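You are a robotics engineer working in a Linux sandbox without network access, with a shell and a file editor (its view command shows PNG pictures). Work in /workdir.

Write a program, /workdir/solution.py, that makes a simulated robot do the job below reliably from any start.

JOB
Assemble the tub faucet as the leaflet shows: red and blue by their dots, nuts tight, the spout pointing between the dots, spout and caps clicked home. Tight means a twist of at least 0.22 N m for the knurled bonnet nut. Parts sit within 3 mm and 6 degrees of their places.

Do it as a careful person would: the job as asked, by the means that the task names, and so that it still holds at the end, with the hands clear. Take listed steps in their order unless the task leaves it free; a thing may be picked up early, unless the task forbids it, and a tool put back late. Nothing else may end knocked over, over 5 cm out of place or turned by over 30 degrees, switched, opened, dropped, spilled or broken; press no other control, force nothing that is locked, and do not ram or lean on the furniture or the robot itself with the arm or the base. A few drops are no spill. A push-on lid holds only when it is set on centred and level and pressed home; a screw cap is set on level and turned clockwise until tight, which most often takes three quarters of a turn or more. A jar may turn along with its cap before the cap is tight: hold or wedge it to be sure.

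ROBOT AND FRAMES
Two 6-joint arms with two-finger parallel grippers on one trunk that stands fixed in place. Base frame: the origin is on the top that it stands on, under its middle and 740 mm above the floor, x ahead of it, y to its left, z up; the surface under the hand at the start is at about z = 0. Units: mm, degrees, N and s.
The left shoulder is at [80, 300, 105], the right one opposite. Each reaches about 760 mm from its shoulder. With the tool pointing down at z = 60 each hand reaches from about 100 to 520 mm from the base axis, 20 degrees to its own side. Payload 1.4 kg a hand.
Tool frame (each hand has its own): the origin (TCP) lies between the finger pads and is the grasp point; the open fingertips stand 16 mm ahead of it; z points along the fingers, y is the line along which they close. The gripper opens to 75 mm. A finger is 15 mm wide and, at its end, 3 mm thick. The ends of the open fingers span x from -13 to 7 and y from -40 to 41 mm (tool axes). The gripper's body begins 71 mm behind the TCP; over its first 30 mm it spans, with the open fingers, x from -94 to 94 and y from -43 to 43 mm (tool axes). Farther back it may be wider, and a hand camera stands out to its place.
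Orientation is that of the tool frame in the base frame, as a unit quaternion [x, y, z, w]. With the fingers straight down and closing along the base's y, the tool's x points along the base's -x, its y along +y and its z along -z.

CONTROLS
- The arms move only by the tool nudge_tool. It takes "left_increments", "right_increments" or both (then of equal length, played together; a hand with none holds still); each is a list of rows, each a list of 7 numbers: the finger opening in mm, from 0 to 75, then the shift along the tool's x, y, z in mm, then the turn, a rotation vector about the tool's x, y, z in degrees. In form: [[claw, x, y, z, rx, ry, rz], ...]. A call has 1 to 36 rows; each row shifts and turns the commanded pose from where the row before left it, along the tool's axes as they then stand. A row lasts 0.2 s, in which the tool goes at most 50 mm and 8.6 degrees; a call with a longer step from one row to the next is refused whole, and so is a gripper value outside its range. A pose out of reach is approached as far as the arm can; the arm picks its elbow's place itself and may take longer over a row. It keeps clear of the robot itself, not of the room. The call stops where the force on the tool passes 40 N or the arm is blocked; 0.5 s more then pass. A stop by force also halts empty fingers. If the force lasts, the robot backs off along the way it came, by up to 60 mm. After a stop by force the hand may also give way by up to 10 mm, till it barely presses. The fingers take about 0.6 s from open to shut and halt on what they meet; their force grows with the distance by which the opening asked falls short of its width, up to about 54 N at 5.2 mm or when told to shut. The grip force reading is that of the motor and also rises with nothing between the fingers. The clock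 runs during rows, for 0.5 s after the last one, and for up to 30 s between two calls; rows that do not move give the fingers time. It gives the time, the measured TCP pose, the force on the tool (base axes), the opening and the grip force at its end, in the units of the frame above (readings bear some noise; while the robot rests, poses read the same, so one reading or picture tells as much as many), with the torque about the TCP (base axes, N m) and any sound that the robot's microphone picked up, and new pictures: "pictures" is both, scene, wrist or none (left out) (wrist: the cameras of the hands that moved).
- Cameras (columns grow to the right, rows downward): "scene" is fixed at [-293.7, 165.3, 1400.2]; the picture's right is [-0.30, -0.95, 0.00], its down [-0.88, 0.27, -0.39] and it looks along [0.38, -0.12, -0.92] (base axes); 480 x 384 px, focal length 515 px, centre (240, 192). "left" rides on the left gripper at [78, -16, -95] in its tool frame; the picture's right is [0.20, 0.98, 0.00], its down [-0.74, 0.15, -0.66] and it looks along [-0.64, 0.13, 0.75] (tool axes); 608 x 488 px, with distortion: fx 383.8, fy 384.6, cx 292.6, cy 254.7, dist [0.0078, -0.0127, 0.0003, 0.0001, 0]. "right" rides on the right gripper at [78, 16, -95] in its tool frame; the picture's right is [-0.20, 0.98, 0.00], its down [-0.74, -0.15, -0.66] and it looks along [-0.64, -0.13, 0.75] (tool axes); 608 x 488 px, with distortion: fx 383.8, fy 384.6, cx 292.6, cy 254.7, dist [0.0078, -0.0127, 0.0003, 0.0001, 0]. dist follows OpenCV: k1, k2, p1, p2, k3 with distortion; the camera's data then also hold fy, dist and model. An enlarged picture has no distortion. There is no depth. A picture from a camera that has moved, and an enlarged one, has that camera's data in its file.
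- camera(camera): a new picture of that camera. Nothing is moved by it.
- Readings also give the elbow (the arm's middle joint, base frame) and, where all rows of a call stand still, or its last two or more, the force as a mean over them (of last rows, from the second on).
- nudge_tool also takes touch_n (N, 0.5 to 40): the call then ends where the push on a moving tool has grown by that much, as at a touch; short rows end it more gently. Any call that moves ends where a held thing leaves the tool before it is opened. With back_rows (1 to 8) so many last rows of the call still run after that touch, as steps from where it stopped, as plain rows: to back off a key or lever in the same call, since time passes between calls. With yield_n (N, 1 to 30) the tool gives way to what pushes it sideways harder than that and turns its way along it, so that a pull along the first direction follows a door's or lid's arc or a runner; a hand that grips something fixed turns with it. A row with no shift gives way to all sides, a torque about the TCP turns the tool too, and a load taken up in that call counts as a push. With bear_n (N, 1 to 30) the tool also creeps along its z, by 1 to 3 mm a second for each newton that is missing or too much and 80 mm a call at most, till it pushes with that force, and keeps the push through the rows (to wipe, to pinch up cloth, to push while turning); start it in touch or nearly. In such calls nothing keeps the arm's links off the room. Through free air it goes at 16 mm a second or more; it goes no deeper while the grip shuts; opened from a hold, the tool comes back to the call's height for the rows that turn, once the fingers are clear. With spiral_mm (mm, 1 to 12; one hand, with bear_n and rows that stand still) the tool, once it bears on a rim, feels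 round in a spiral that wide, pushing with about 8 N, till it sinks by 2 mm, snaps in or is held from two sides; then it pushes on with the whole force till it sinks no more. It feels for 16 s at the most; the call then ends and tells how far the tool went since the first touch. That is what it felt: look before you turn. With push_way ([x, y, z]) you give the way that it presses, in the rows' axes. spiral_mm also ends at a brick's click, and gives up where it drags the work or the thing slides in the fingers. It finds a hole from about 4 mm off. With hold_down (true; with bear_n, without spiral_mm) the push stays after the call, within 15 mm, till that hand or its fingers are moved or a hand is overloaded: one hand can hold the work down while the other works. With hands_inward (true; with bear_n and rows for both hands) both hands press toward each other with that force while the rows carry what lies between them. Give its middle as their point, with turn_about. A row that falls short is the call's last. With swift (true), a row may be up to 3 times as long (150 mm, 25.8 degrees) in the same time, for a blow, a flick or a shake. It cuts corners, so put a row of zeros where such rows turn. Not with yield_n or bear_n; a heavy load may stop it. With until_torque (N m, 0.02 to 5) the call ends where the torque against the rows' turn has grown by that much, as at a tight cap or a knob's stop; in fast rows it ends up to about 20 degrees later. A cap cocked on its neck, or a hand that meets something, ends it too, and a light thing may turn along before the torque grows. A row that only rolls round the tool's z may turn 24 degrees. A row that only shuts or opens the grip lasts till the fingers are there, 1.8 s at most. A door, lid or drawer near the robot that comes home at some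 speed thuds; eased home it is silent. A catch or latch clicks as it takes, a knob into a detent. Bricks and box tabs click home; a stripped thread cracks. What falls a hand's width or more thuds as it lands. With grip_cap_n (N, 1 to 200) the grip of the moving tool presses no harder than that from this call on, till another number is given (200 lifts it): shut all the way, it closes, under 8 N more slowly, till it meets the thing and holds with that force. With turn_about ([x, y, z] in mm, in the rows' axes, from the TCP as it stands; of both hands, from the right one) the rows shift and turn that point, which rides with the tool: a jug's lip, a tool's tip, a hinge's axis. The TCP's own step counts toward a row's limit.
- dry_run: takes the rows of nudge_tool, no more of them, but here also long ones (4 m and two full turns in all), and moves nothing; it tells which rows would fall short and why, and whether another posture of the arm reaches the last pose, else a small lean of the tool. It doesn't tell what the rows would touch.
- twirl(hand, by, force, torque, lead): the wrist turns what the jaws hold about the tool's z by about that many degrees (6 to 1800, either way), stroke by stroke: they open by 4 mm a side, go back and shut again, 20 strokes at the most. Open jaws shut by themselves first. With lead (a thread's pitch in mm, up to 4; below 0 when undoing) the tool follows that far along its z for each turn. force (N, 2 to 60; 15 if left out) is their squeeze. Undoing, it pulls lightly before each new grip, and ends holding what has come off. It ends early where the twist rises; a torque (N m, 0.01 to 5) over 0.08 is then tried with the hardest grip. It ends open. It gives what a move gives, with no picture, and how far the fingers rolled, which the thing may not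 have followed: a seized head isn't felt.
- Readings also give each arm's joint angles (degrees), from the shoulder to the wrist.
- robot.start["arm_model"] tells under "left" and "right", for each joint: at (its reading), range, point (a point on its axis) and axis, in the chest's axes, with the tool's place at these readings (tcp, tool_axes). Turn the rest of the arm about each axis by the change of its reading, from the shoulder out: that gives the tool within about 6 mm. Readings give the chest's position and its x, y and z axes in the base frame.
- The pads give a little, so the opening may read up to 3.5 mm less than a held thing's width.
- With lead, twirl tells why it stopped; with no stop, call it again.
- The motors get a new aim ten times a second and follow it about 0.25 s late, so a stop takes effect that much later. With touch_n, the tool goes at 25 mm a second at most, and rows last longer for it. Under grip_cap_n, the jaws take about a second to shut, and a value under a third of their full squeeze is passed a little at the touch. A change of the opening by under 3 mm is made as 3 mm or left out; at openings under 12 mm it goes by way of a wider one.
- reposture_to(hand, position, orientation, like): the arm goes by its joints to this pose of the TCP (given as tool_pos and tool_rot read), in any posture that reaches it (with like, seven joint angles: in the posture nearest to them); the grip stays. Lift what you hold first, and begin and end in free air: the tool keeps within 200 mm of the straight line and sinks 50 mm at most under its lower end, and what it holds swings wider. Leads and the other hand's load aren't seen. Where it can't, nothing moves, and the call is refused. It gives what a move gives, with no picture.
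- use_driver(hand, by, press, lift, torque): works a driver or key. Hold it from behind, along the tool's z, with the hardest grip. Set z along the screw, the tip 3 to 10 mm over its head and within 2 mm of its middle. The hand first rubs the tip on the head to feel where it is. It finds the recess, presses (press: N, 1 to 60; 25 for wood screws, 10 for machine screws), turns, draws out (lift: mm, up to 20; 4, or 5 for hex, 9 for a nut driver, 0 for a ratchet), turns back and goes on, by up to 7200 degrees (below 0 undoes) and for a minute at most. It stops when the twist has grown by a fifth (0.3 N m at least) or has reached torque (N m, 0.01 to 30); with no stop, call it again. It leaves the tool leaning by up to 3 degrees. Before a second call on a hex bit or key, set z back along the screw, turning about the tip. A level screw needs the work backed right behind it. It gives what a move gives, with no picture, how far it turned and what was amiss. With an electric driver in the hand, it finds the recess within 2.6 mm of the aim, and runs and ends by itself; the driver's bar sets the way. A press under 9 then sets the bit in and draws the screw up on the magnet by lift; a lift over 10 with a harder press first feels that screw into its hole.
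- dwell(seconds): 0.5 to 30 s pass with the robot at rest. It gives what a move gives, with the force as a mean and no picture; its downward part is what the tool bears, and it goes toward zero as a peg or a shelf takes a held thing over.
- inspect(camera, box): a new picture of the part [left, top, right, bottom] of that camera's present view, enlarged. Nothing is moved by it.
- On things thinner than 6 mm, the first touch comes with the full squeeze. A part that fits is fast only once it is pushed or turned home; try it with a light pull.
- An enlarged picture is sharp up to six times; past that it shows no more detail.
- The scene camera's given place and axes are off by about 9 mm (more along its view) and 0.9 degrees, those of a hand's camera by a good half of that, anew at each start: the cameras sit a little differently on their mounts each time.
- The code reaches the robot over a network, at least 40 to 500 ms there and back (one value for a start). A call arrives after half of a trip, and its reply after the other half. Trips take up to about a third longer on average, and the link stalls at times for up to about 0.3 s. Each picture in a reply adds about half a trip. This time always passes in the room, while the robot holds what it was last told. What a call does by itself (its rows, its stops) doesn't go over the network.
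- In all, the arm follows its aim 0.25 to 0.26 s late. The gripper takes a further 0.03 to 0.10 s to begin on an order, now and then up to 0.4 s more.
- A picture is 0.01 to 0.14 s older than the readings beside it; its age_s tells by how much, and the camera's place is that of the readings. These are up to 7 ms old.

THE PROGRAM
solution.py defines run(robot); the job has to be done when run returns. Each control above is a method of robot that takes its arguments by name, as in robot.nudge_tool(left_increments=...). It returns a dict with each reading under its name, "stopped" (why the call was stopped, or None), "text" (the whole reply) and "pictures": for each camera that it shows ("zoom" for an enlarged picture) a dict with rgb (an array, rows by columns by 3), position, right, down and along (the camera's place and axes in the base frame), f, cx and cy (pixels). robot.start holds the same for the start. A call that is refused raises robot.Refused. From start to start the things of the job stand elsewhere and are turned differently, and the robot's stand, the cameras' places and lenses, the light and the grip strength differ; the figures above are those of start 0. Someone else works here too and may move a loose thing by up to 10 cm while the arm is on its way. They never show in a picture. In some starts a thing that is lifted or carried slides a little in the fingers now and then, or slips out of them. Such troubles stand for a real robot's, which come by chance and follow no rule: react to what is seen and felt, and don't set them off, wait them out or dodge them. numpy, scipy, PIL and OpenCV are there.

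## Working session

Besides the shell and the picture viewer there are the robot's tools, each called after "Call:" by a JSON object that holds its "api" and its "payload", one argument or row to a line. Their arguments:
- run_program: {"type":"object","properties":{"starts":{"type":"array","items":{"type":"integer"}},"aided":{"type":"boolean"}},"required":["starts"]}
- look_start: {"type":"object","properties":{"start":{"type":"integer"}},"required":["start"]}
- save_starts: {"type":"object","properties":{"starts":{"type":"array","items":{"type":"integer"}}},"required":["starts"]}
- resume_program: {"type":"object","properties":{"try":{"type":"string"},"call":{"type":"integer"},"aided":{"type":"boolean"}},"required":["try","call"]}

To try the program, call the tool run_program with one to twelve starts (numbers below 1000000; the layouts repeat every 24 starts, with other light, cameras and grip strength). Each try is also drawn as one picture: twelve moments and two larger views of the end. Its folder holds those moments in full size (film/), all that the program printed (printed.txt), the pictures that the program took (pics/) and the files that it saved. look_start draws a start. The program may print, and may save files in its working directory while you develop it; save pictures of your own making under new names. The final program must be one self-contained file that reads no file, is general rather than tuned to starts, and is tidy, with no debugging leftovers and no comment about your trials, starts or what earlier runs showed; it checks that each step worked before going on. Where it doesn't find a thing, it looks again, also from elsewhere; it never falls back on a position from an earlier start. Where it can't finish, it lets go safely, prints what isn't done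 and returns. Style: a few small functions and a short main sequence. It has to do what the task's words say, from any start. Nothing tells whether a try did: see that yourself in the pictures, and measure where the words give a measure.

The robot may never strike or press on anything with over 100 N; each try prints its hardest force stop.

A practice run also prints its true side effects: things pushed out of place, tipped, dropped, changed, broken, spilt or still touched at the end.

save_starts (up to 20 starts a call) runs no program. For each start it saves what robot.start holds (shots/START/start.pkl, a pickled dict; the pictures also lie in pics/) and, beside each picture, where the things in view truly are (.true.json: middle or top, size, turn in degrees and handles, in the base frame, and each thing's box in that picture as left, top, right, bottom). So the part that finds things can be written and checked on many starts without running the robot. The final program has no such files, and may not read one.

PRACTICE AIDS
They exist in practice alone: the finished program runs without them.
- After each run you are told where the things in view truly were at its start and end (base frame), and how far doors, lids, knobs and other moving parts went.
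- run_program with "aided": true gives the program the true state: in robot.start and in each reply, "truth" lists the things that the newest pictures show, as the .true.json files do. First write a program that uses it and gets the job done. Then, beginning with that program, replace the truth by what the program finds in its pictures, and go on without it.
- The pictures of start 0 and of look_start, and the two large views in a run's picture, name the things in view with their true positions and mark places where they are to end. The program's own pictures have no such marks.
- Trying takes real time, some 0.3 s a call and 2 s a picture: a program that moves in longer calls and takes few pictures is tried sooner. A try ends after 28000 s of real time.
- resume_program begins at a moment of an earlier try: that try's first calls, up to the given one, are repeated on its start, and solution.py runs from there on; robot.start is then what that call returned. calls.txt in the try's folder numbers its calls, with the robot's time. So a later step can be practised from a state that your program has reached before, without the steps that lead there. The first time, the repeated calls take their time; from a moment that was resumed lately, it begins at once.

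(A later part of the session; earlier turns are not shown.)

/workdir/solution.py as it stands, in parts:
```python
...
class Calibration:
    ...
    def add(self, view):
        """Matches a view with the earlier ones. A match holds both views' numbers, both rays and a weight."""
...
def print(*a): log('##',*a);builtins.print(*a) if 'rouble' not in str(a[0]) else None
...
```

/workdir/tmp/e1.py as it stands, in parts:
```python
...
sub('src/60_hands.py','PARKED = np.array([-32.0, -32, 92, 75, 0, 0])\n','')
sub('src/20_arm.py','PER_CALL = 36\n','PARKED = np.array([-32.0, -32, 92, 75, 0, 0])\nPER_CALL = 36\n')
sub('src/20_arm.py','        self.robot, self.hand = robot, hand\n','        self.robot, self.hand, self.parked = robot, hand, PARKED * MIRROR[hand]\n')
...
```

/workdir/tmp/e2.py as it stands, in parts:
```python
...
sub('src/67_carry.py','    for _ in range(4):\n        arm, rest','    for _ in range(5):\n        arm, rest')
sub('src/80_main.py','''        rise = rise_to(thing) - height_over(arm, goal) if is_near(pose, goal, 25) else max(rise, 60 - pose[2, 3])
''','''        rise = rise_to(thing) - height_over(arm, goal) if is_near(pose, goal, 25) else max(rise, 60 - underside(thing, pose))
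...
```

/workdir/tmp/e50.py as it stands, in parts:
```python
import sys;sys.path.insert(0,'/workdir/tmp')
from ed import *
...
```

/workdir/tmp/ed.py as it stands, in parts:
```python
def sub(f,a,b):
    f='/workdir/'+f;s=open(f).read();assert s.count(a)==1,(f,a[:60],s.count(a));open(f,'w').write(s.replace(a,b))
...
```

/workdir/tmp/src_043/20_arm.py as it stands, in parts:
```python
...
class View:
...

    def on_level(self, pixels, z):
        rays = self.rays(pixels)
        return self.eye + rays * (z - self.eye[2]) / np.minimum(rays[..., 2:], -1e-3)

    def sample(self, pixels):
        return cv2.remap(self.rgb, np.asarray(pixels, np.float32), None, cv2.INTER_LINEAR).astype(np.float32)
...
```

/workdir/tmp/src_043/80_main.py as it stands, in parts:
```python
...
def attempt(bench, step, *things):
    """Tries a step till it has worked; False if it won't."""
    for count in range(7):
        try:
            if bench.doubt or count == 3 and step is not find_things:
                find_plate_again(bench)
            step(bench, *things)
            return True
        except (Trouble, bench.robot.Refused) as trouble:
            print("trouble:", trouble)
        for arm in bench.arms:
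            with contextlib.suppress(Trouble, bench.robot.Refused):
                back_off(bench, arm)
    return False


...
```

```bash
cd /workdir && cat src/45_plan.py src/50_moves.py src/60_hands.py
```

```text
# ---------------------------------------------------------------- choosing arm and grip

# For each loose part: its width in the fingers, the height at which it is held, and how far that lies from their tips.
HOLDS = {"cartridge": (8, 44, 6), "nut": (39, 13, 8), "cover": (50, 22, 8), "knob": (44, 19, 11), "cap": (17, 7.5, 4),
         "flange": (53, 6, 4), "button": (16, 8, 5), "spout": (37, 0, 11)}
LEANS = np.array([0, 8, 16, 24, 32, 42, 52, 60, 68, 76, 88, -10, -20, -32, -45, -58, -74, -88.0])
BENDS = np.array([12, 25, 40, 55, 70, 90, 105, 118, 130])
HEADINGS = spin(2, np.arange(0, 360, 12.0))
SPOTS = np.array(list(itertools.product(range(130, 520, 20), range(-440, 441, 20), [0.0])))


def gap_for(thing):
    return min(75.0, HOLDS[thing.kind][0] + 24.0)


def is_gripped(arm, thing):
    return 7 < arm.width < 46 if thing.kind == "spout" else abs(arm.width - HOLDS[thing.kind][0]) < 4.5


def rise_over(thing):
    """How far the hand rises with a part that it has taken."""
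    return {"cartridge": 60.0, "spout": 38.0}.get(thing.kind, 50.0)


def pads_for(thing):
    """The place between the fingers at which a part is held."""
    return shift((2, 0, 16 - HOLDS[thing.kind][2]))


def spout_grips(spout):
    """Grips across the width of the spout's arch and, for one that has fallen, across its thickness and its socket."""
    width, _, tips = HOLDS["spout"]
    places = [(shift(on_arch(bend)[:3, 3]) @ spin(2, 90), max(bend - 100, 0) ** 2 / 30) for bend in BENDS]
    places += [(place, 0) for place in (shift(24 * UP), *on_arch(BENDS[:5])) if spout.fallen]
    poses = np.array([place @ spin(2, side) @ spin(1, 180 - LEANS) @ shift((tips - 16) * UP) for place, _ in places for side in (0, 180)])
    costs = np.repeat([cost for _, cost in places], 2)[:, None] + (LEANS / (60 if spout.fallen else 20)) ** 2
    balls = hand_balls("left", width + 8)
    gaps = [distance(solid, apply(poses, balls[:, :3])) - balls[:, 3] for solid in spout_solids(np.eye(4))]
    free = np.min(gaps, (0, 3)) > 2.4
    return poses[free][:, None], costs[free]


def grips(thing):
    """The ways to hold a part as tool poses in its frame, and their costs; within a row only the heading differs."""
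    if thing.kind == "spout":
        return spout_grips(thing)
    (_, height, tips), costs = HOLDS[thing.kind], (LEANS / 20) ** 2
    leaning = spin(1, 180 - LEANS) @ inv(pads_for(thing))
    if thing.kind == "cartridge":
        rows = [(z, k) for z in (35, height, 58, 73) for k in range(len(LEANS)) if z in (height, 58) or abs(LEANS[k]) > 40]
        return np.array([HEADINGS @ shift(z * UP) @ leaning[k] for z, k in rows]), np.array([costs[k] + abs(z - height) / 10 for z, k in rows])
    lowest = 2 + tips * np.cos(np.radians(LEANS)) + 5 * np.sin(np.radians(abs(LEANS)))
    return HEADINGS @ (shift(np.maximum(height, lowest)[:, None] * UP) @ leaning)[:, None], costs * (1 + 3 * (lowest > height + 1.5))


def leverage(thing, poses):
    """What it costs to push a part home with these grips; the spout tips unless it is held by its sides and near its post."""
    if thing.kind != "spout":
        return 0.0
    ahead = -apply(poses, [(0, 0, 5)])[..., 0, 1]
    return np.where((ahead < 55) & (abs(poses[..., 0, 1]) > 0.7), (ahead / 14) ** 2, np.inf)


def upward(poses):
    return UP


def slanting(poses):
    return UP - poses[..., :3, 2] * [1, 1, 0]


def sideways(poses):
    return 0.25 * UP - unit(poses[..., :3, 2] * [1, 1, 0] + 1e-6 * UP)


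def exit_for(thing, pose):
    """The rule for the direction in which the tool comes to a part at this pose and leaves it."""
    if thing.kind == "spout" and not is_tipped(pose) or underside(thing, pose) > 30:
        return upward
    return sideways if thing.covered else slanting


def backed_off(poses, rise, way_out=upward):
    return shift(rise * way_out(poses)) @ poses


def effort(arm, poses, rise, opening, blocks, way_out=upward, leeway=0.0):
    """What it costs the arm to come down to each pose from this far above; infinite where it can't."""
    q = arm.joints_for(np.array([backed_off(poses.reshape(-1, 4, 4), up, way_out) for up in (0, 8, (8 + rise) / 2, rise)]))
    room, costs = np.minimum(slack(q[:-1]).min(0), slack(q[-1]) + 1.5), np.full(q.shape[1], np.inf)
    can = room + leeway / 2 > 0.5
    for barred in arm.barred:
        can &= abs((q - barred) * [1, 1, 1, 1, 1, 0.4]).max(-1).min(0) > 4
    if can.any():
        blocks = blocks + arm_blocks(arm.other, arm.other.q if arm.other.holds_spout() else arm.other.parked)
        gaps = clearance(arm, q[:, can].reshape(-1, 6), hand_balls(arm.hand, opening), blocks, 14.0).reshape(4, -1)
        gap, own = np.minimum(gaps[0] + 8, gaps[1:].min(0)), elbow_room(arm, q[:, can].reshape(-1, 6), opening).reshape(4, -1).min(0)
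        strain = np.maximum(45 - q[:, can, 2].min(0), 0) ** 2 / 50 + np.maximum(q[0, can, 2] - 130, 0) / 4 + (q[0, can, 5] / 110) ** 2
        squeeze = np.maximum(10 - gap, 0) ** 2 / 3 + np.maximum(8 - room[can], 0) ** 2 / 8 + np.maximum(22 - own, 0) ** 2 / 16
        squeeze += 8 * np.maximum(0.3 - gaps[0], 0)
        costs[can] = np.where((gaps[0] + leeway > 0.3) & (gap + leeway > 1.5) & (own > -8), strain + squeeze, np.inf)
    return costs.reshape(poses.shape[:-2])


def rests(bench, thing, goal):
    """Where a part can be set down and taken anew: bare places for a round one, its post at any heading for the spout."""
    blocks = bench.blocks(thing)
    if thing.kind == "spout":
        poses, points = goal @ spin(2, np.arange(0, 360, 6.0)), thing.shape[thing.shape[:, 2] > 45, :3][::20]
        return poses[np.min([distance(solid, apply(poses, points)) for solid in blocks], (0, 2)) > 12]
    gap = np.min([distance(solid, SPOTS + z * UP) for solid in bench.blocks() for z in (5, 60)], 0)
    inland = ndimage.binary_erosion(bench.table, iterations=20)[tuple(((SPOTS[:, :2] - TABLE[0, 0]) // CELL).astype(int).T)]
    reaches = np.array([norm(SPOTS - base, axis=1) for base in BASE.values()])
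    chosen = []
    for far, count in ((reaches.max(0) - 420, 6), (abs(reaches[0] - 290), 8), (abs(reaches[1] - 290), 10)):
        for k in np.argsort(np.maximum(far, 0) + 3 * np.maximum(85 - gap, 0)):
            if gap[k] > 45 and inland[k] and len(chosen) < count and all(norm(SPOTS[k] - spot) > 50 for spot in chosen):
                chosen.append(SPOTS[k])
    return shift(np.reshape(chosen, (-1, 3)))


def tilted_rests(bench, thing, spots):
    """Poses and costs for a held part that can't be stood upright: so that it falls onto its foot, or on its side for a better grip."""
    headings, (x, y) = np.arange(0, 360, 15.0), inv(thing.hold)[:2, 1]
    places = apply(resting(thing, spots[:, None], headings, 90), [HOLDS[thing.kind][1] * UP])
    next_grips = shift(places) @ spin(2, headings)[:, None] @ spin(1, 212) @ spin(2, [0, 180]) @ inv(pads_for(thing))
    onward = np.min([effort(arm, next_grips, rise_over(thing), gap_for(thing), bench.blocks(), slanting) for arm in bench.arms], (0, 3))
    costs = {tilt: np.full(onward.shape, tilt ** 2 / 60) for tilt in (8, 16, 24, 32)}
    costs.update({tilt: 20 + np.minimum(onward, 15) + (tilt - 90) ** 2 / 60 for tilt in (82, 90, 98, 106, 114)})
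    poses = np.array([resting(thing, spots[:, None], headings, tilt) for tilt in costs]).reshape(-1, 1, 4, 4)
    return (poses @ spin(2, np.degrees(np.arctan2(x, y)) + np.array([0, 180]))).reshape(-1, 4, 4), np.repeat(list(costs.values()), 2)


def choices(bench, thing, goal, rise):
    """The ways to bring a part to a goal, cheapest first: their cost, the arm, its grip, and a rest on the way or None."""
    (poses, costs), others = grips(thing), bench.blocks(thing)

    def efforts(pose, lift, loaded=True):
        blocks, way_out = others if loaded else bench.blocks(), exit_for(thing, pose)
        return np.array([effort(arm, pose @ poses, lift, gap_for(thing), blocks, way_out) for arm in bench.arms])

    taking = efforts(thing.pose, rise_over(thing), False) + costs[:, None]
    if thing.kind == "spout" and not thing.fallen:
        taking[np.isinf(efforts(upright(thing.pose), rise_over(thing)))] = np.inf
    after = efforts(goal, rise).min(2) + leverage(thing, poses[:, 0])
    via = np.full(after.shape, None)
    if (taking.min(2) + after).min() > 12:
        for rest, there in 2 * [(rest, efforts(rest, rise_over(thing)).min(2)) for rest in rests(bench, thing, goal)]:
            relayed = there + (there + costs + after).min() + 7
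            for cell in zip(*np.nonzero(relayed < after)):
                via[cell] = rest
            after = np.minimum(after, relayed)
    total = taking + after[..., None]
    cells = zip(*np.unravel_index(np.argsort(total, None)[:np.isfinite(total).sum()], total.shape))
    return [(total[hand, row, k], bench.arms[hand], poses[row, k], via[hand, row]) for hand, row, k in cells]


def odd_choices(bench, arm, thing, count=4000):
    """Grips for a part that has tipped over or is awkward to get at, found by varying the best ones at random."""
    dice, pads, height = np.random.default_rng(0), pads_for(thing), HOLDS[thing.kind][1]
    ways, spread = grips(thing)[0].reshape(-1, 4, 4), np.array([[6], [3], [0]])
    if is_tipped(thing.pose):
        places = HEADINGS @ shift(np.outer((0.75, 1, 1.3, 1.65)[:4 if thing.kind == "cartridge" else 2], height * UP))[:, None]
        ways = (places[:, :, None] @ spin(1, np.arange(0, 360, 10)) @ inv(pads)).reshape(-1, 4, 4)
        spread = np.array([[6], [10], [20 * (thing.kind == "cartridge")]])
    ways = ways[(thing.pose @ ways)[:, 2, 2] < -0.4]
    for leeway, share in ((12, 1.0), (6, 0.6), (2, 0.3), (0, 0.15)):
        heading, lean, skew = dice.normal(size=(3, count)) * spread * share
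        ways = spin(2, heading) @ dice.choice(ways, count) @ pads @ spin(1, lean) @ spin(2, skew) @ inv(pads)
        poses, off_axis = thing.pose @ ways, np.degrees(np.arccos(np.clip(-ways[:, 2, 2], -1, 1)))
        costs = effort(arm, poses, rise_over(thing), gap_for(thing), bench.blocks(), exit_for(thing, thing.pose), leeway)
        costs += 10 + 16 * (1 + poses[:, 2, 2]) + np.maximum(off_axis - 50, 0) / 2
        costs += np.where(abs(ways[:, 2, 1]) < 0.65, 12 * ways[:, 2, 1] ** 2, np.inf)
        kept = np.argsort(costs)[:min(100, np.isfinite(costs).sum())]
        ways = ways[kept]
        if not len(ways):
            break
    return [(cost, arm, way, None) for cost, way in zip(costs[kept], ways)]
# ---------------------------------------------------------------- moving soft joints with friction

FRICTION = np.array([0.52, 0.47, 0.42, 1.0, 1.2, 0.92])  # degrees by which a moving joint trails its aim
LOADED = np.array([0.0, 0.135, 0.13, 0.55, 0.3, 0.0])  # and more for each N m that it bears
SAG = np.array([0.0, 0.022, 0.045, -0.08, 0.0, 0.0])  # degrees by which it hangs below its aim for each N m
STIFFNESS = np.radians([80, 80, 80, 10, 10, 10])  # N m for each degree
SPOUT_WEIGHT = 2.8
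SUBSETS = np.array(list(itertools.product((0, 1), repeat=6)))


def drag(arm, q, way):
    """By how much the aim must lead the joints if they are to move this way."""
    load, carried = gravity_torque(arm.hand, q), 0.0
    if arm.holds_spout():
        carried = gravity_torque(arm.hand, q, [(6, SPOUT_WEIGHT, apply(arm.held.hold, SPOUT_CENTRE))])
    return way * (FRICTION + LOADED * abs(load + carried)) - SAG * load - carried / STIFFNESS


def follow(arm, path, **options):
    steps = np.diff(np.vstack([arm.q, path]), axis=0)
    way = np.clip(steps / 0.02, -1, 1) * (abs(path - arm.q).max(0) > 0.1)
    aims = path + drag(arm, path, way)
    play({arm: arm.through(aims) + [aims[-1]]}, **options)


def ease(arm, aim, rows=3):
    rows = max(rows, arm.count(arm.aim, aim))
    play({arm: list(np.linspace(arm.aim, aim, rows + 1)[1:]) + [aim]})


def glide(arm, pose, pace=6.0):
    """Moves the TCP along a straight line, by about so many millimetres in a row and slower at the end."""
    start = arm.tcp()
    step = step_between(start, pose)
    shares = np.linspace(0, 1, int(max(norm(step[:3]), 3 * norm(step[3:])) / pace) + 4)[1:]
    path = arm.joints_for(np.array([start @ twist(step * share) for share in 1 - (1 - shares) ** 1.4]))
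    if slack(path).min() < -22:
        raise Trouble(f"a place is out of the {arm.hand} arm's reach")
    follow(arm, path)


def creep(arm, pose, point, height=1.0):
    """Takes one small step that brings a point of the tool to where this pose puts it; False if none would help.

    Each joint that moves adds an error of its own, so the fewest and finest joints that will do are chosen."""
    now = arm.tcp()
    weights = np.array([2.0, 2.0, 1 / height, 60, 60, 30])
    miss = np.r_[apply(pose, point) - apply(now, point), Rotation.from_matrix(pose[:3, :3] @ now[:3, :3].T).as_rotvec()] * weights
    slopes = np.radians(jacobian(arm.hand, arm.q, apply(now, point))) * weights[:, None]
    steps = np.linalg.pinv(slopes * SUBSETS[:, None], 1e-6) @ miss * SUBSETS
    rest = arm.q + drag(arm, arm.q, 0)
    lead, wanted = arm.aim - rest, arm.q + drag(arm, arm.q, np.sign(steps)) - rest
    ready = lead * np.sign(steps) > 0.7 * abs(wanted)
    errors = SUBSETS * (np.where(ready, 0.11, 0.17) + 0.1 * abs(steps)) * norm(slopes, axis=0)
    pick = (norm(miss - steps @ slopes.T, axis=1) ** 2 + norm(errors, axis=1) ** 2 + 0.3 * SUBSETS.sum(1)).argmin()
    if pick:
        ease(arm, np.where(SUBSETS[pick], rest + steps[pick] + np.where(ready[pick], lead, 0.88 * wanted[pick]), arm.aim))
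    return pick > 0


def trim(arm, pose, point, height=1.0, steps=6):
    """Creeps to a pose; joints that still stick after that are relieved, or they might jump later."""
    if all(creep(arm, pose, point, height) for _ in range(steps)):
        arm.resync(arm.q + drag(arm, arm.q, 0))


def bear(arm, pose, point, push):
    """Aims beyond a pose, so that the tool gives this push (N) at a point once it is there."""
    q = arm.joints_for(pose)
    torque = push / 1000 @ jacobian(arm.hand, q, apply(pose, point))[:3]
    ease(arm, q + torque / STIFFNESS + drag(arm, q, np.clip((q - arm.q) / 0.2, -1, 1)), 6)


def relax(arm):
    ease(arm, arm.q + drag(arm, arm.q, 0))


def grip(arm, opening, **options):
    arm.opening = opening
    play({arm: [arm.aim] * 3}, **options)


def travel(arm, goal, blocks):
    """Takes the hand and its load through free air to a posture."""
    if slack(goal) < -7:
        raise Trouble(f"a place is out of the {arm.hand} arm's reach")
    goal, balls = np.clip(goal, LOWEST, HIGHEST), hand_balls(arm.hand, max(arm.opening, arm.width))
    if arm.held:
        points = apply(arm.held.hold, arm.held.shape[::len(arm.held.shape) // 60, :3])
        balls = np.vstack([balls, np.insert(points, 3, 0.0, 1)])
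    path = [arm.q]
    for end in route(arm, goal, balls, blocks + arm_blocks(arm.other, arm.other.q)):
        shares = np.linspace(0, np.pi, int((2.4 if arm.held else 1.7) * arm.count(path[-1], end)) + 4)[1:, None]
        path += list(path[-1] + (end - path[-1]) * (1 - np.cos(shares)) / 2)
    follow(arm, np.array(path[1:]))
    if abs(arm.q - goal).max() > 2.0:
        arm.resync(goal)
# ---------------------------------------------------------------- the bench, and looking at it

OUTLOOKS = np.array([spin(2, side) @ spin(1, 180 - slope) @ spin(2, roll) @ shift(-far * UP) @ spin(0, -10)
                     for side in range(0, 360, 20) for slope in (12, 25, 38, 52, 64) for roll in range(0, 360, 30)
                     for far in (230, 290, 370, 470)])


class Bench:
    """What is known of the table, and the two arms that work on it."""

    def __init__(self, robot):
        self.robot, self.arms = robot, [Arm(robot, hand) for hand in BASE]
        self.arms[0].other, self.arms[1].other = self.arms[::-1]
        self.calibration = Calibration(self.arms)
        self.things = [Thing(kind, colour) for kind in ("cartridge", "nut", "cover", "knob", "cap") for colour in ("red", "blue")]
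        self.things += [Thing(kind) for kind in ("flange", "spout", "button", "holder", "plate")]
        self.parts, (self.spout, _, self.holder, self.plate) = self.things[:-2], self.things[-4:]
        self.fixed, self.shunned, self.table, self.valves = list(FOOTINGS), [], None, {}
        self.eyes, self.doubt = [np.zeros(3)], False

    def loose(self):
        return [thing for thing in self.parts if thing.kind in KINDS and not thing.mounted]

    def blocks(self, *without):
        placed = [thing for thing in self.things if thing not in without and thing.pose is not None]
        return self.fixed + self.shunned + [solid for thing in placed for solid in solids(thing)]

    def bare(self, *without, under_deck=False):
        """The cells of the table on which nothing is known to stand."""
        cells, feet = np.insert(TABLE, 2, 8.0, -1), [drum(shift(place), 95, 20) for place in (*BASE.values(), (0, 0, 0))]
        plate = [] if self.plate in without or under_deck else [block(self.plate.pose, BOARDS["plate"])]
        return self.table & (np.min([distance(solid, cells) for solid in self.blocks(*without) + feet + plate], 0) > 0)


@contextlib.contextmanager
def keeping_off(bench, *blocks):
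    """Keeps the arms out of these blocks for the time being."""
    bench.shunned = list(blocks)
    try:
        yield
    finally:
        bench.shunned = []


def park(bench, arm):
    if abs(arm.q - arm.parked).max() > 4:
        travel(arm, arm.parked, bench.blocks())


def go(bench, arm, pose):
    if not arm.other.holds_spout():
        park(bench, arm.other)
    travel(arm, arm.joints_for(pose), bench.blocks())


def look(arm, focus=None):
    """A picture of the hand's camera; with a focus, an enlarged one of that place."""
    view = arm.view(arm.robot.camera(camera=arm.hand)["pictures"][arm.hand])
    if focus is not None:
        size = np.array(view.room.shape[::-1])
        corner = np.clip(view.project(focus) - size / 6, 0, size - size // 3).astype(int)
        view = arm.view(arm.robot.inspect(camera=arm.hand, box=np.r_[corner, corner + size // 3].tolist())["pictures"]["zoom"])
    view.hues = hues(view)
    return view


def looks_from(bench, arm, poses, focus=None):
    """Pictures from those of these tool poses that the arm gets to."""
    views = []
    for pose in poses:
        try:
            go(bench, arm, pose)
            views.append(look(arm, focus))
        except Trouble as trouble:
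            print("a look is left out:", trouble)
    return views


def look_at(bench, place, count, far=230.0, slope=0.0, enlarged=False):
    """Pictures of a place from about this far and this far off the upright, from sides that have not been used yet."""
    eyes, busy = shift(place) @ OUTLOOKS, [arm for arm in bench.arms if arm.holds_spout()]
    lines, blocks = np.linspace(place, eyes[:, :3, 3], 25)[1:], bench.blocks()
    costs = abs(norm(eyes[:, :3, 3] - place, axis=1) - far) / 50 + 6 * abs(np.cos(np.radians(slope)) + eyes[:, 2, 2])
    costs += np.maximum(12 - distance(deck(bench.plate.pose), lines).min(0), 0) / 2 * (place[2] < FEET)
    lines = lines[5::3]
    costs[np.min([distance(solid, lines) for solid in bench.fixed], (0, 1)) < 10] = np.inf
    for arm in busy:
        gaps = [norm(lines - ball[:3], axis=2) - ball[3] for ball in np.vstack([arm.body(), arm.fist()])]
        costs += np.maximum(30 - np.min(gaps, (0, 1)), 0) / 4
    options = []
    for arm in [arm for arm in bench.arms if arm not in busy]:
        poses = eyes @ inv(arm.mount)
        high = np.flatnonzero((apply(poses, [(0, 0, 16), (-94, 0, -55)])[..., 2].min(1) > 125) & np.isfinite(costs))
        totals = costs[high] + effort(arm, shift(-15 * UP) @ poses[high], 15, arm.opening, blocks)
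        options.append((-totals.min(initial=np.inf), arm, high, totals))
    (_, arm, high, totals), chosen = best(options), []
    while len(chosen) < count and np.isfinite(totals).any():
        apart = norm(eyes[high, None, :3, 3] - np.array(bench.eyes), axis=2).min(1)
        chosen.append(high[(totals + 6 * np.exp(-apart / 80)).argmin()])
        bench.eyes.append(eyes[chosen[-1], :3, 3])
    return looks_from(bench, arm, eyes[chosen] @ inv(arm.mount), place if enlarged else None)


def study_plate(bench, arm, count=5):
    """Pictures of the plate from postures like those of the work, which differ as much as they can."""
    places = shift(apply(bench.plate.pose, [(x, 0, z) for x in (-VALVE, 0, VALVE) for z in (115, 150)]))
    poses = (places[:, None, None] @ HEADINGS[::2, None] @ spin(1, [190, 175, 160, 140])).reshape(-1, 4, 4)
    poses = poses[effort(arm, poses, 10, arm.opening, bench.blocks()) < 2.5]
    postures, chosen = arm.joints_for(poses) * [1, 1, 1, 1, 1, 0.4], [0]
    while len(poses) and len(chosen) <= count:
        chosen.append(norm(postures[:, None] - postures[chosen], axis=2).min(1).argmax())
    return looks_from(bench, arm, poses[sorted(set(chosen[1:]), key=lambda k: postures[k, 5])])
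```

```bash
cd /workdir && cat src/65_search.py; python3 build.py; python3 - <<'EOF'
import ast,re,collections
s=open('/workdir/solution.py').read();t=ast.parse(s)
names=set()
for n in t.body:
    if isinstance(n,(ast.FunctionDef,ast.ClassDef)):
        names.add(n.name)
        if isinstance(n,ast.ClassDef):
            names|={m.name for m in n.body if isinstance(m,ast.FunctionDef)}
    elif isinstance(n,ast.Assign):
        for x in ast.walk(n.targets[0]):
            if isinstance(x,ast.Name): names.add(x.id)
    elif isinstance(n,(ast.Import,ast.ImportFrom)):
        names|={a.asname or a.name for a in n.names}
c=collections.Counter(re.findall(r'\w+',s))
print('unused',[n for n in names if c[n]<2])
print('max line',max(map(len,s.splitlines())))
EOF
df -h /workdir | tail -1
```

```text
# ---------------------------------------------------------------- looking for things


def assign(bench, things, views, within=True):
    """Gives each of these round parts its own place, so that they fit the views best on the whole."""
    shares = {level: hue_shares(views, level) for level in {thing.level for thing in things}}
    allowed, places, seen, options = bench.bare(*things) & within, [], {}, {}
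    for row, thing in enumerate(things):
        if (thing.kind, thing.hues) not in seen:
            seen[thing.kind, thing.hues] = sightings(thing, shares[thing.level], views, allowed)
        for rated, pose in seen[thing.kind, thing.hues]:
            column = next((k for k, place in enumerate(places) if norm(place - middle(pose)) < 28), len(places))
            places[column:column + 1] = [middle(pose)]
            options[row, column] = best([(rated, pose), options.get((row, column), (0.0, None))])
    worth = np.full((len(things), len(places) + len(things)), 0.08)
    for cell, (rated, _) in options.items():
        worth[cell] = max(rated, 0.08)
    for thing, cell in zip(things, zip(*linear_sum_assignment(np.sqrt(worth), maximize=True))):
        thing.rated, thing.pose = options[cell] if worth[cell] > 0.08 else (0.0, None)


def find_spout(bench, views, within=True):
    """Finds the holder and the spout on it."""
    holder, spout = bench.holder, bench.spout
    rated, pose = find_board(holder, views, bench.bare(holder, spout, *bench.loose()) & within)
    if holder.pose is None or rated > 0.2:
        holder.rated, holder.pose = rated, pose
    seat = holder.pose @ shift(SEAT)
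    near = nearest_views(views, apply(seat, (0, -60, 80)), 5)
    spout.rated, spout.pose = best([settle(spout, seat @ spin(2, turn), near, (3, 2, 1.5, 1)) for turn in range(-9, 10, 3)])


def spout_pegs(bench):
    return goal_of(bench, bench.spout), bench.holder.pose @ shift(SEAT)


def search_pegs(bench):
    """Looks for the spout on the post or on its holder; it may have swung round there, and then tips forward a little."""
    spout, holder, seat, found = bench.spout, bench.holder, goal_of(bench, bench.spout), []
    if is_near(spout.last, seat):
        with keeping_off(bench, *spout_solids(spout.last)):
            views = [view for slope in (50, 0) for view in look_at(bench, apply(spout.last, SPOUT_CENTRE), 3, 290, slope)]
    else:
        with keeping_off(bench, drum(holder.pose, 190, 140)):
            views = [view for far in (290, 400) for view in look_at(bench, holder.pose[:3, 3] + 60 * UP, 3, far)]
        find_spout(bench, views, around(holder.pose[:3, 3], 260))
        seat, found = holder.pose @ shift(SEAT), [(spout.rated + 0.06, spout.pose)]
    guesses = seat @ spin(2, np.arange(0, 360, 4.0)) @ shift(1.5 * UP) @ spin(0, 4)
    return best(found + [settle(spout, guess, views, (4, 2.5, 1.5, 1), (1.5, 1.5, 1, 2, 2, 3)) for guess in guesses])


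def search_fallen(bench):
    """Looks for the spout on all that lies round the place where it was."""
    spout, place = bench.spout, apply(bench.spout.last, SPOUT_CENTRE) * [1, 1, 0]
    known = bench.blocks(spout, bench.plate, bench.holder)
    with keeping_off(bench, drum(shift(place), 200, 140)):
        views = leave_out(look_at(bench, place, 3, 370) + look_at(bench, place, 3, 370, 35), known, 6)
        _, pose = settle_fallen(spout, chrome_poses(views, bench.table & around(place, 280)), views)
        views = views[::2] + leave_out(look_at(bench, apply(pose, SPOUT_CENTRE), 4, 290, 35), known, 6)
    rated, pose = settle_fallen(spout, [pose], views)
    return rated - 0.03, pose


def search_spout(bench):
    spout = bench.spout
    found = search_pegs(bench) if any(is_near(spout.last, peg) for peg in spout_pegs(bench)) else (-1.0, None)
    spout.rated, pose = found if found[0] > 0.25 else best([found, search_fallen(bench)])
    spout.fallen = all(norm((pose - peg)[:3, 3]) > 15 for peg in spout_pegs(bench))
    spout.pose = pose if spout.rated > 0.17 else None


def find_all(bench, views):
    bench.plate.rated, bench.plate.pose = find_board(bench.plate, views, bench.bare(*bench.things))
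    redness = dot_redness(bench.plate.pose, views)
    bench.valves = dict(zip(("red", "blue") if redness[0] > redness[1] else ("blue", "red"), (-VALVE, VALVE)))
    find_spout(bench, views)
    assign(bench, bench.loose(), views)


def take_stock(bench, views, spots):
    for arm in bench.arms:
        arm.tint = table_tint([view for view in views if view.arm is arm])
    for view in views:
        view.hues = hues(view)
    bench.table = table_top(views)
    if (spots[:, 2] > DECK + 15).sum() > 25:
        foot, width = leaflet_pose(spots)
        bench.fixed.append(block(foot @ shift((0, LEAFLET[1] / 2, 0)), (width,) + LEAFLET[1:]))
    find_all(bench, views)


def look_closer(bench):
    """Close pictures of the holder, the plate and all doubtful parts; till then the spout may be anywhere on its holder."""
    with keeping_off(bench, drum(bench.holder.pose, 105, 140)):
        views = look_at(bench, bench.holder.pose[:3, 3] + 95 * UP, 3, 290)
        for arm in bench.arms:
            views += study_plate(bench, arm)
        doubtful = [middle(thing.pose) for thing in bench.loose() if 0 < thing.rated < 0.25]
        for place in sorted(doubtful, key=lambda place: place[1]):
            if sum(norm(view.eye - place) < 330 for view in nearest_views(views, place)) < 2:
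                views += look_at(bench, place, 2)
    return views


def find_things(bench):
    views = survey(bench.arms)
    take_stock(bench, views, bench.calibration.begin(views))
    for view in look_closer(bench):
        bench.calibration.add(view)
    bench.calibration.solve((0.4, 0.2, 0.12, 0.08))
    find_all(bench, bench.calibration.views)
    if any(thing.pose is None for thing in bench.loose()):
        assign(bench, bench.loose(), bench.calibration.views + sweep(bench))


def find_plate_again(bench):
    """Looks whether the plate has been moved, with all that is on it."""
    plate, on_it = bench.plate, [thing for thing in bench.parts if thing.mounted and thing.pose is not None]
    views = look_at(bench, apply(plate.pose, (0, 0, DECK)), 3, 370)
    kept = settle(plate, plate.pose, views)
    rated, pose = best([kept, find_board(plate, views, bench.bare(plate, *on_it) & around(middle(plate.pose), 320))])
    pose = pose @ spin(2, 180 * (pose[:3, 0] @ plate.pose[:3, 0] < 0))
    if rated > 0.25 and norm(step_between(plate.pose, pose)) > 3:
        for thing in on_it + [plate]:
            thing.pose = pose @ inv(plate.pose) @ thing.pose
    bench.doubt = False


def sweep(bench):
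    """Close pictures of the whole table."""
    places = [(x, y, 0) for y in (-500, -250, 0, 250, 500) for x in (130, 380, 630)]
    return [view for place in places if (bench.bare() & around(np.array(place), 60)).any()
            for view in look_at(bench, np.array(place), 2, 300)]


def leave_out(views, blocks, margin=2.0):
    """Leaves out of these pictures the pixels that look at one of the blocks."""
    for view in views:
        rays = view.rays(np.indices(view.room.shape[::-1]).T[::4, ::4])
        for frame, half, radius in blocks:
            faces = np.outer((-1, 1), half + (radius, radius, 0) + margin) - apply(frame, view.eye)
            depths = faces[:, None, None] / (rays @ frame[:3, :3].T + 1e-9)
            hit = depths.max(0).min(-1) > np.maximum(depths.min(0).max(-1), 0)
            view.hues[cv2.resize(np.uint8(hit), view.room.shape[::-1]) > 0] = 0
        view.room = view.hues > 0
    return views


def on_boards(bench, thing, views):
    """How well a part fits at the free places of the plate and the holder near where it was."""
    places = np.vstack([apply(board.pose, np.mgrid[-x / 2:x / 2:9, -y / 2:y / 2:9, top:top + 1].reshape(3, -1).T)
                        for board in (bench.plate, bench.holder) for x, y, top in [BOARDS[board.kind]]])
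    free = np.min([distance(solid, places + 8 * UP) for solid in bench.blocks(thing)], 0) > 7
    near = norm(places - middle(thing.last) * [1, 1, 0], axis=1) < 220
    return [settle(thing, shift(place), nearest_views(views, place, 4), (6, 4, 2.5, 1.5)) for place in places[free & near]]


def leads(bench, thing):
    """Yields lists of places where a lost part may be: near where it was, on the boards, under the deck, anywhere."""
    views = []
    if thing.last is not None:
        for reach in (130, 260):
            views += look_at(bench, middle(thing.last) * [1, 1, 0], 3, 180 + reach)
            yield sightings(thing, hue_shares(views, thing.level), views, bench.bare(thing) & around(middle(thing.last), reach))
        yield on_boards(bench, thing, views)
        for place in apply(bench.plate.pose, list(itertools.product((-90, 90), (-55, 55), [5]))):
            low = leave_out(look_at(bench, place, 3, 290, 45), [deck(bench.plate.pose)])
            yield sightings(thing, hue_shares(low, thing.level), low, bench.bare(thing, under_deck=True) & around(place, 120))
    assign(bench, bench.loose(), views + sweep(bench))
    yield [(thing.rated, thing.pose)]


def examine(bench, thing, lead):
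    """Tells from enlarged pictures whether the part is at a place, and which way up it lies there."""
    place, level = apply(lead, thing.centre), underside(thing, lead)
    shape, thing.pose = np.vstack([thing.shape] + IN_KNOB * (thing.kind == "knob")), lead
    del bench.eyes[1:]
    views = look_at(bench, place, 4, 230, 45, enlarged=True)
    views = leave_out(views, [deck(bench.plate.pose)]) if level < 10 else views

    def matched(guess):
        pose, agreement = fit(shape, guess, views, (4, 4, 0.8, 0, 0, 6), (6, 4, 2.5, 1.5), shift(place))
        for k, view in enumerate(views):
            agreement[k] = fit(shape, pose, [view], (2, 2, 3, 0, 0, 0), (3, 2, 1.2, 0.8), view.pose)[1]
        return rating(agreement) * np.sqrt(agreement[:, 1].sum()), rating(agreement), pose

    for turns, aside in ((np.arange(0, 360, 72), 5), (np.arange(0, 360, 20), 1.5)):
        feet = np.r_[place[:2], level] + aside * spin(2, turns)[:, :3, 0]
        guesses = np.vstack([resting(thing, feet, turns, tilt) for tilt in TILTS.get(thing.kind, (0, 90, 180))])
        _, thing.rated, seen = best([matched(guess) for guess in guesses])
        place = apply(seen, thing.centre)
    thing.pose = seen if thing.rated > (0.14 if thing.kind in ("knob", "cover") else 0.22) else None


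def search_round(bench, thing):
    tried = []
    for found in leads(bench, thing):
        fresh = [lead for lead in found if lead[0] > 0.1 and not any(is_near(lead[1], other, 15) for other in tried)]
        if fresh:
            thing.rated, lead = best(fresh)
            tried.append(lead)
            if thing.kind != "cartridge":
                examine(bench, thing, lead)
            elif thing.rated > 0.15:
                thing.pose = lead
        if thing.pose is not None:
            place = apply(thing.pose, thing.centre)
            thing.covered = place[2] < FEET and distance(deck(bench.plate.pose), np.r_[place[:2], FEET]) < thing.radius
            return


def search(bench, thing):
    """Looks for a part that is not where it was."""
    if thing is bench.spout:
        search_spout(bench)
    else:
        search_round(bench, thing)
    if thing.pose is None:
        raise Trouble(f"the {thing.name} is not to be found")
2239 lines
unused ['run', 'on_level']
max line 143
/dev/vda        252G  7.0G   75G   9% /
```

```bash
cd /workdir && cat > tmp/e51.py <<'EOF'
import sys;sys.path.insert(0,'/workdir/tmp')
from ed import *
sub('src/20_arm.py','''    def on_level(self, pixels, z):
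        rays = self.rays(pixels)
        return self.eye + rays * (z - self.eye[2]) / np.minimum(rays[..., 2:], -1e-3)

''','')
sub('src/80_main.py','''    """Tries a step till it has worked; False if it won't."""
''','''    """Tries a step till it has worked; False if it won't. Pictures that show too little end in a ValueError."""
    mishaps = (Trouble, ValueError, bench.robot.Refused)
''')
sub('src/80_main.py','except (Trouble, bench.robot.Refused) as trouble:','except mishaps as trouble:')
sub('src/80_main.py','contextlib.suppress(Trouble, bench.robot.Refused)','contextlib.suppress(*mishaps)')
EOF
python3 tmp/e51.py && python3 build.py && cp -r src tmp/src_044 && cp solution.py tmp/final_044.py
```

```text
2236 lines
```

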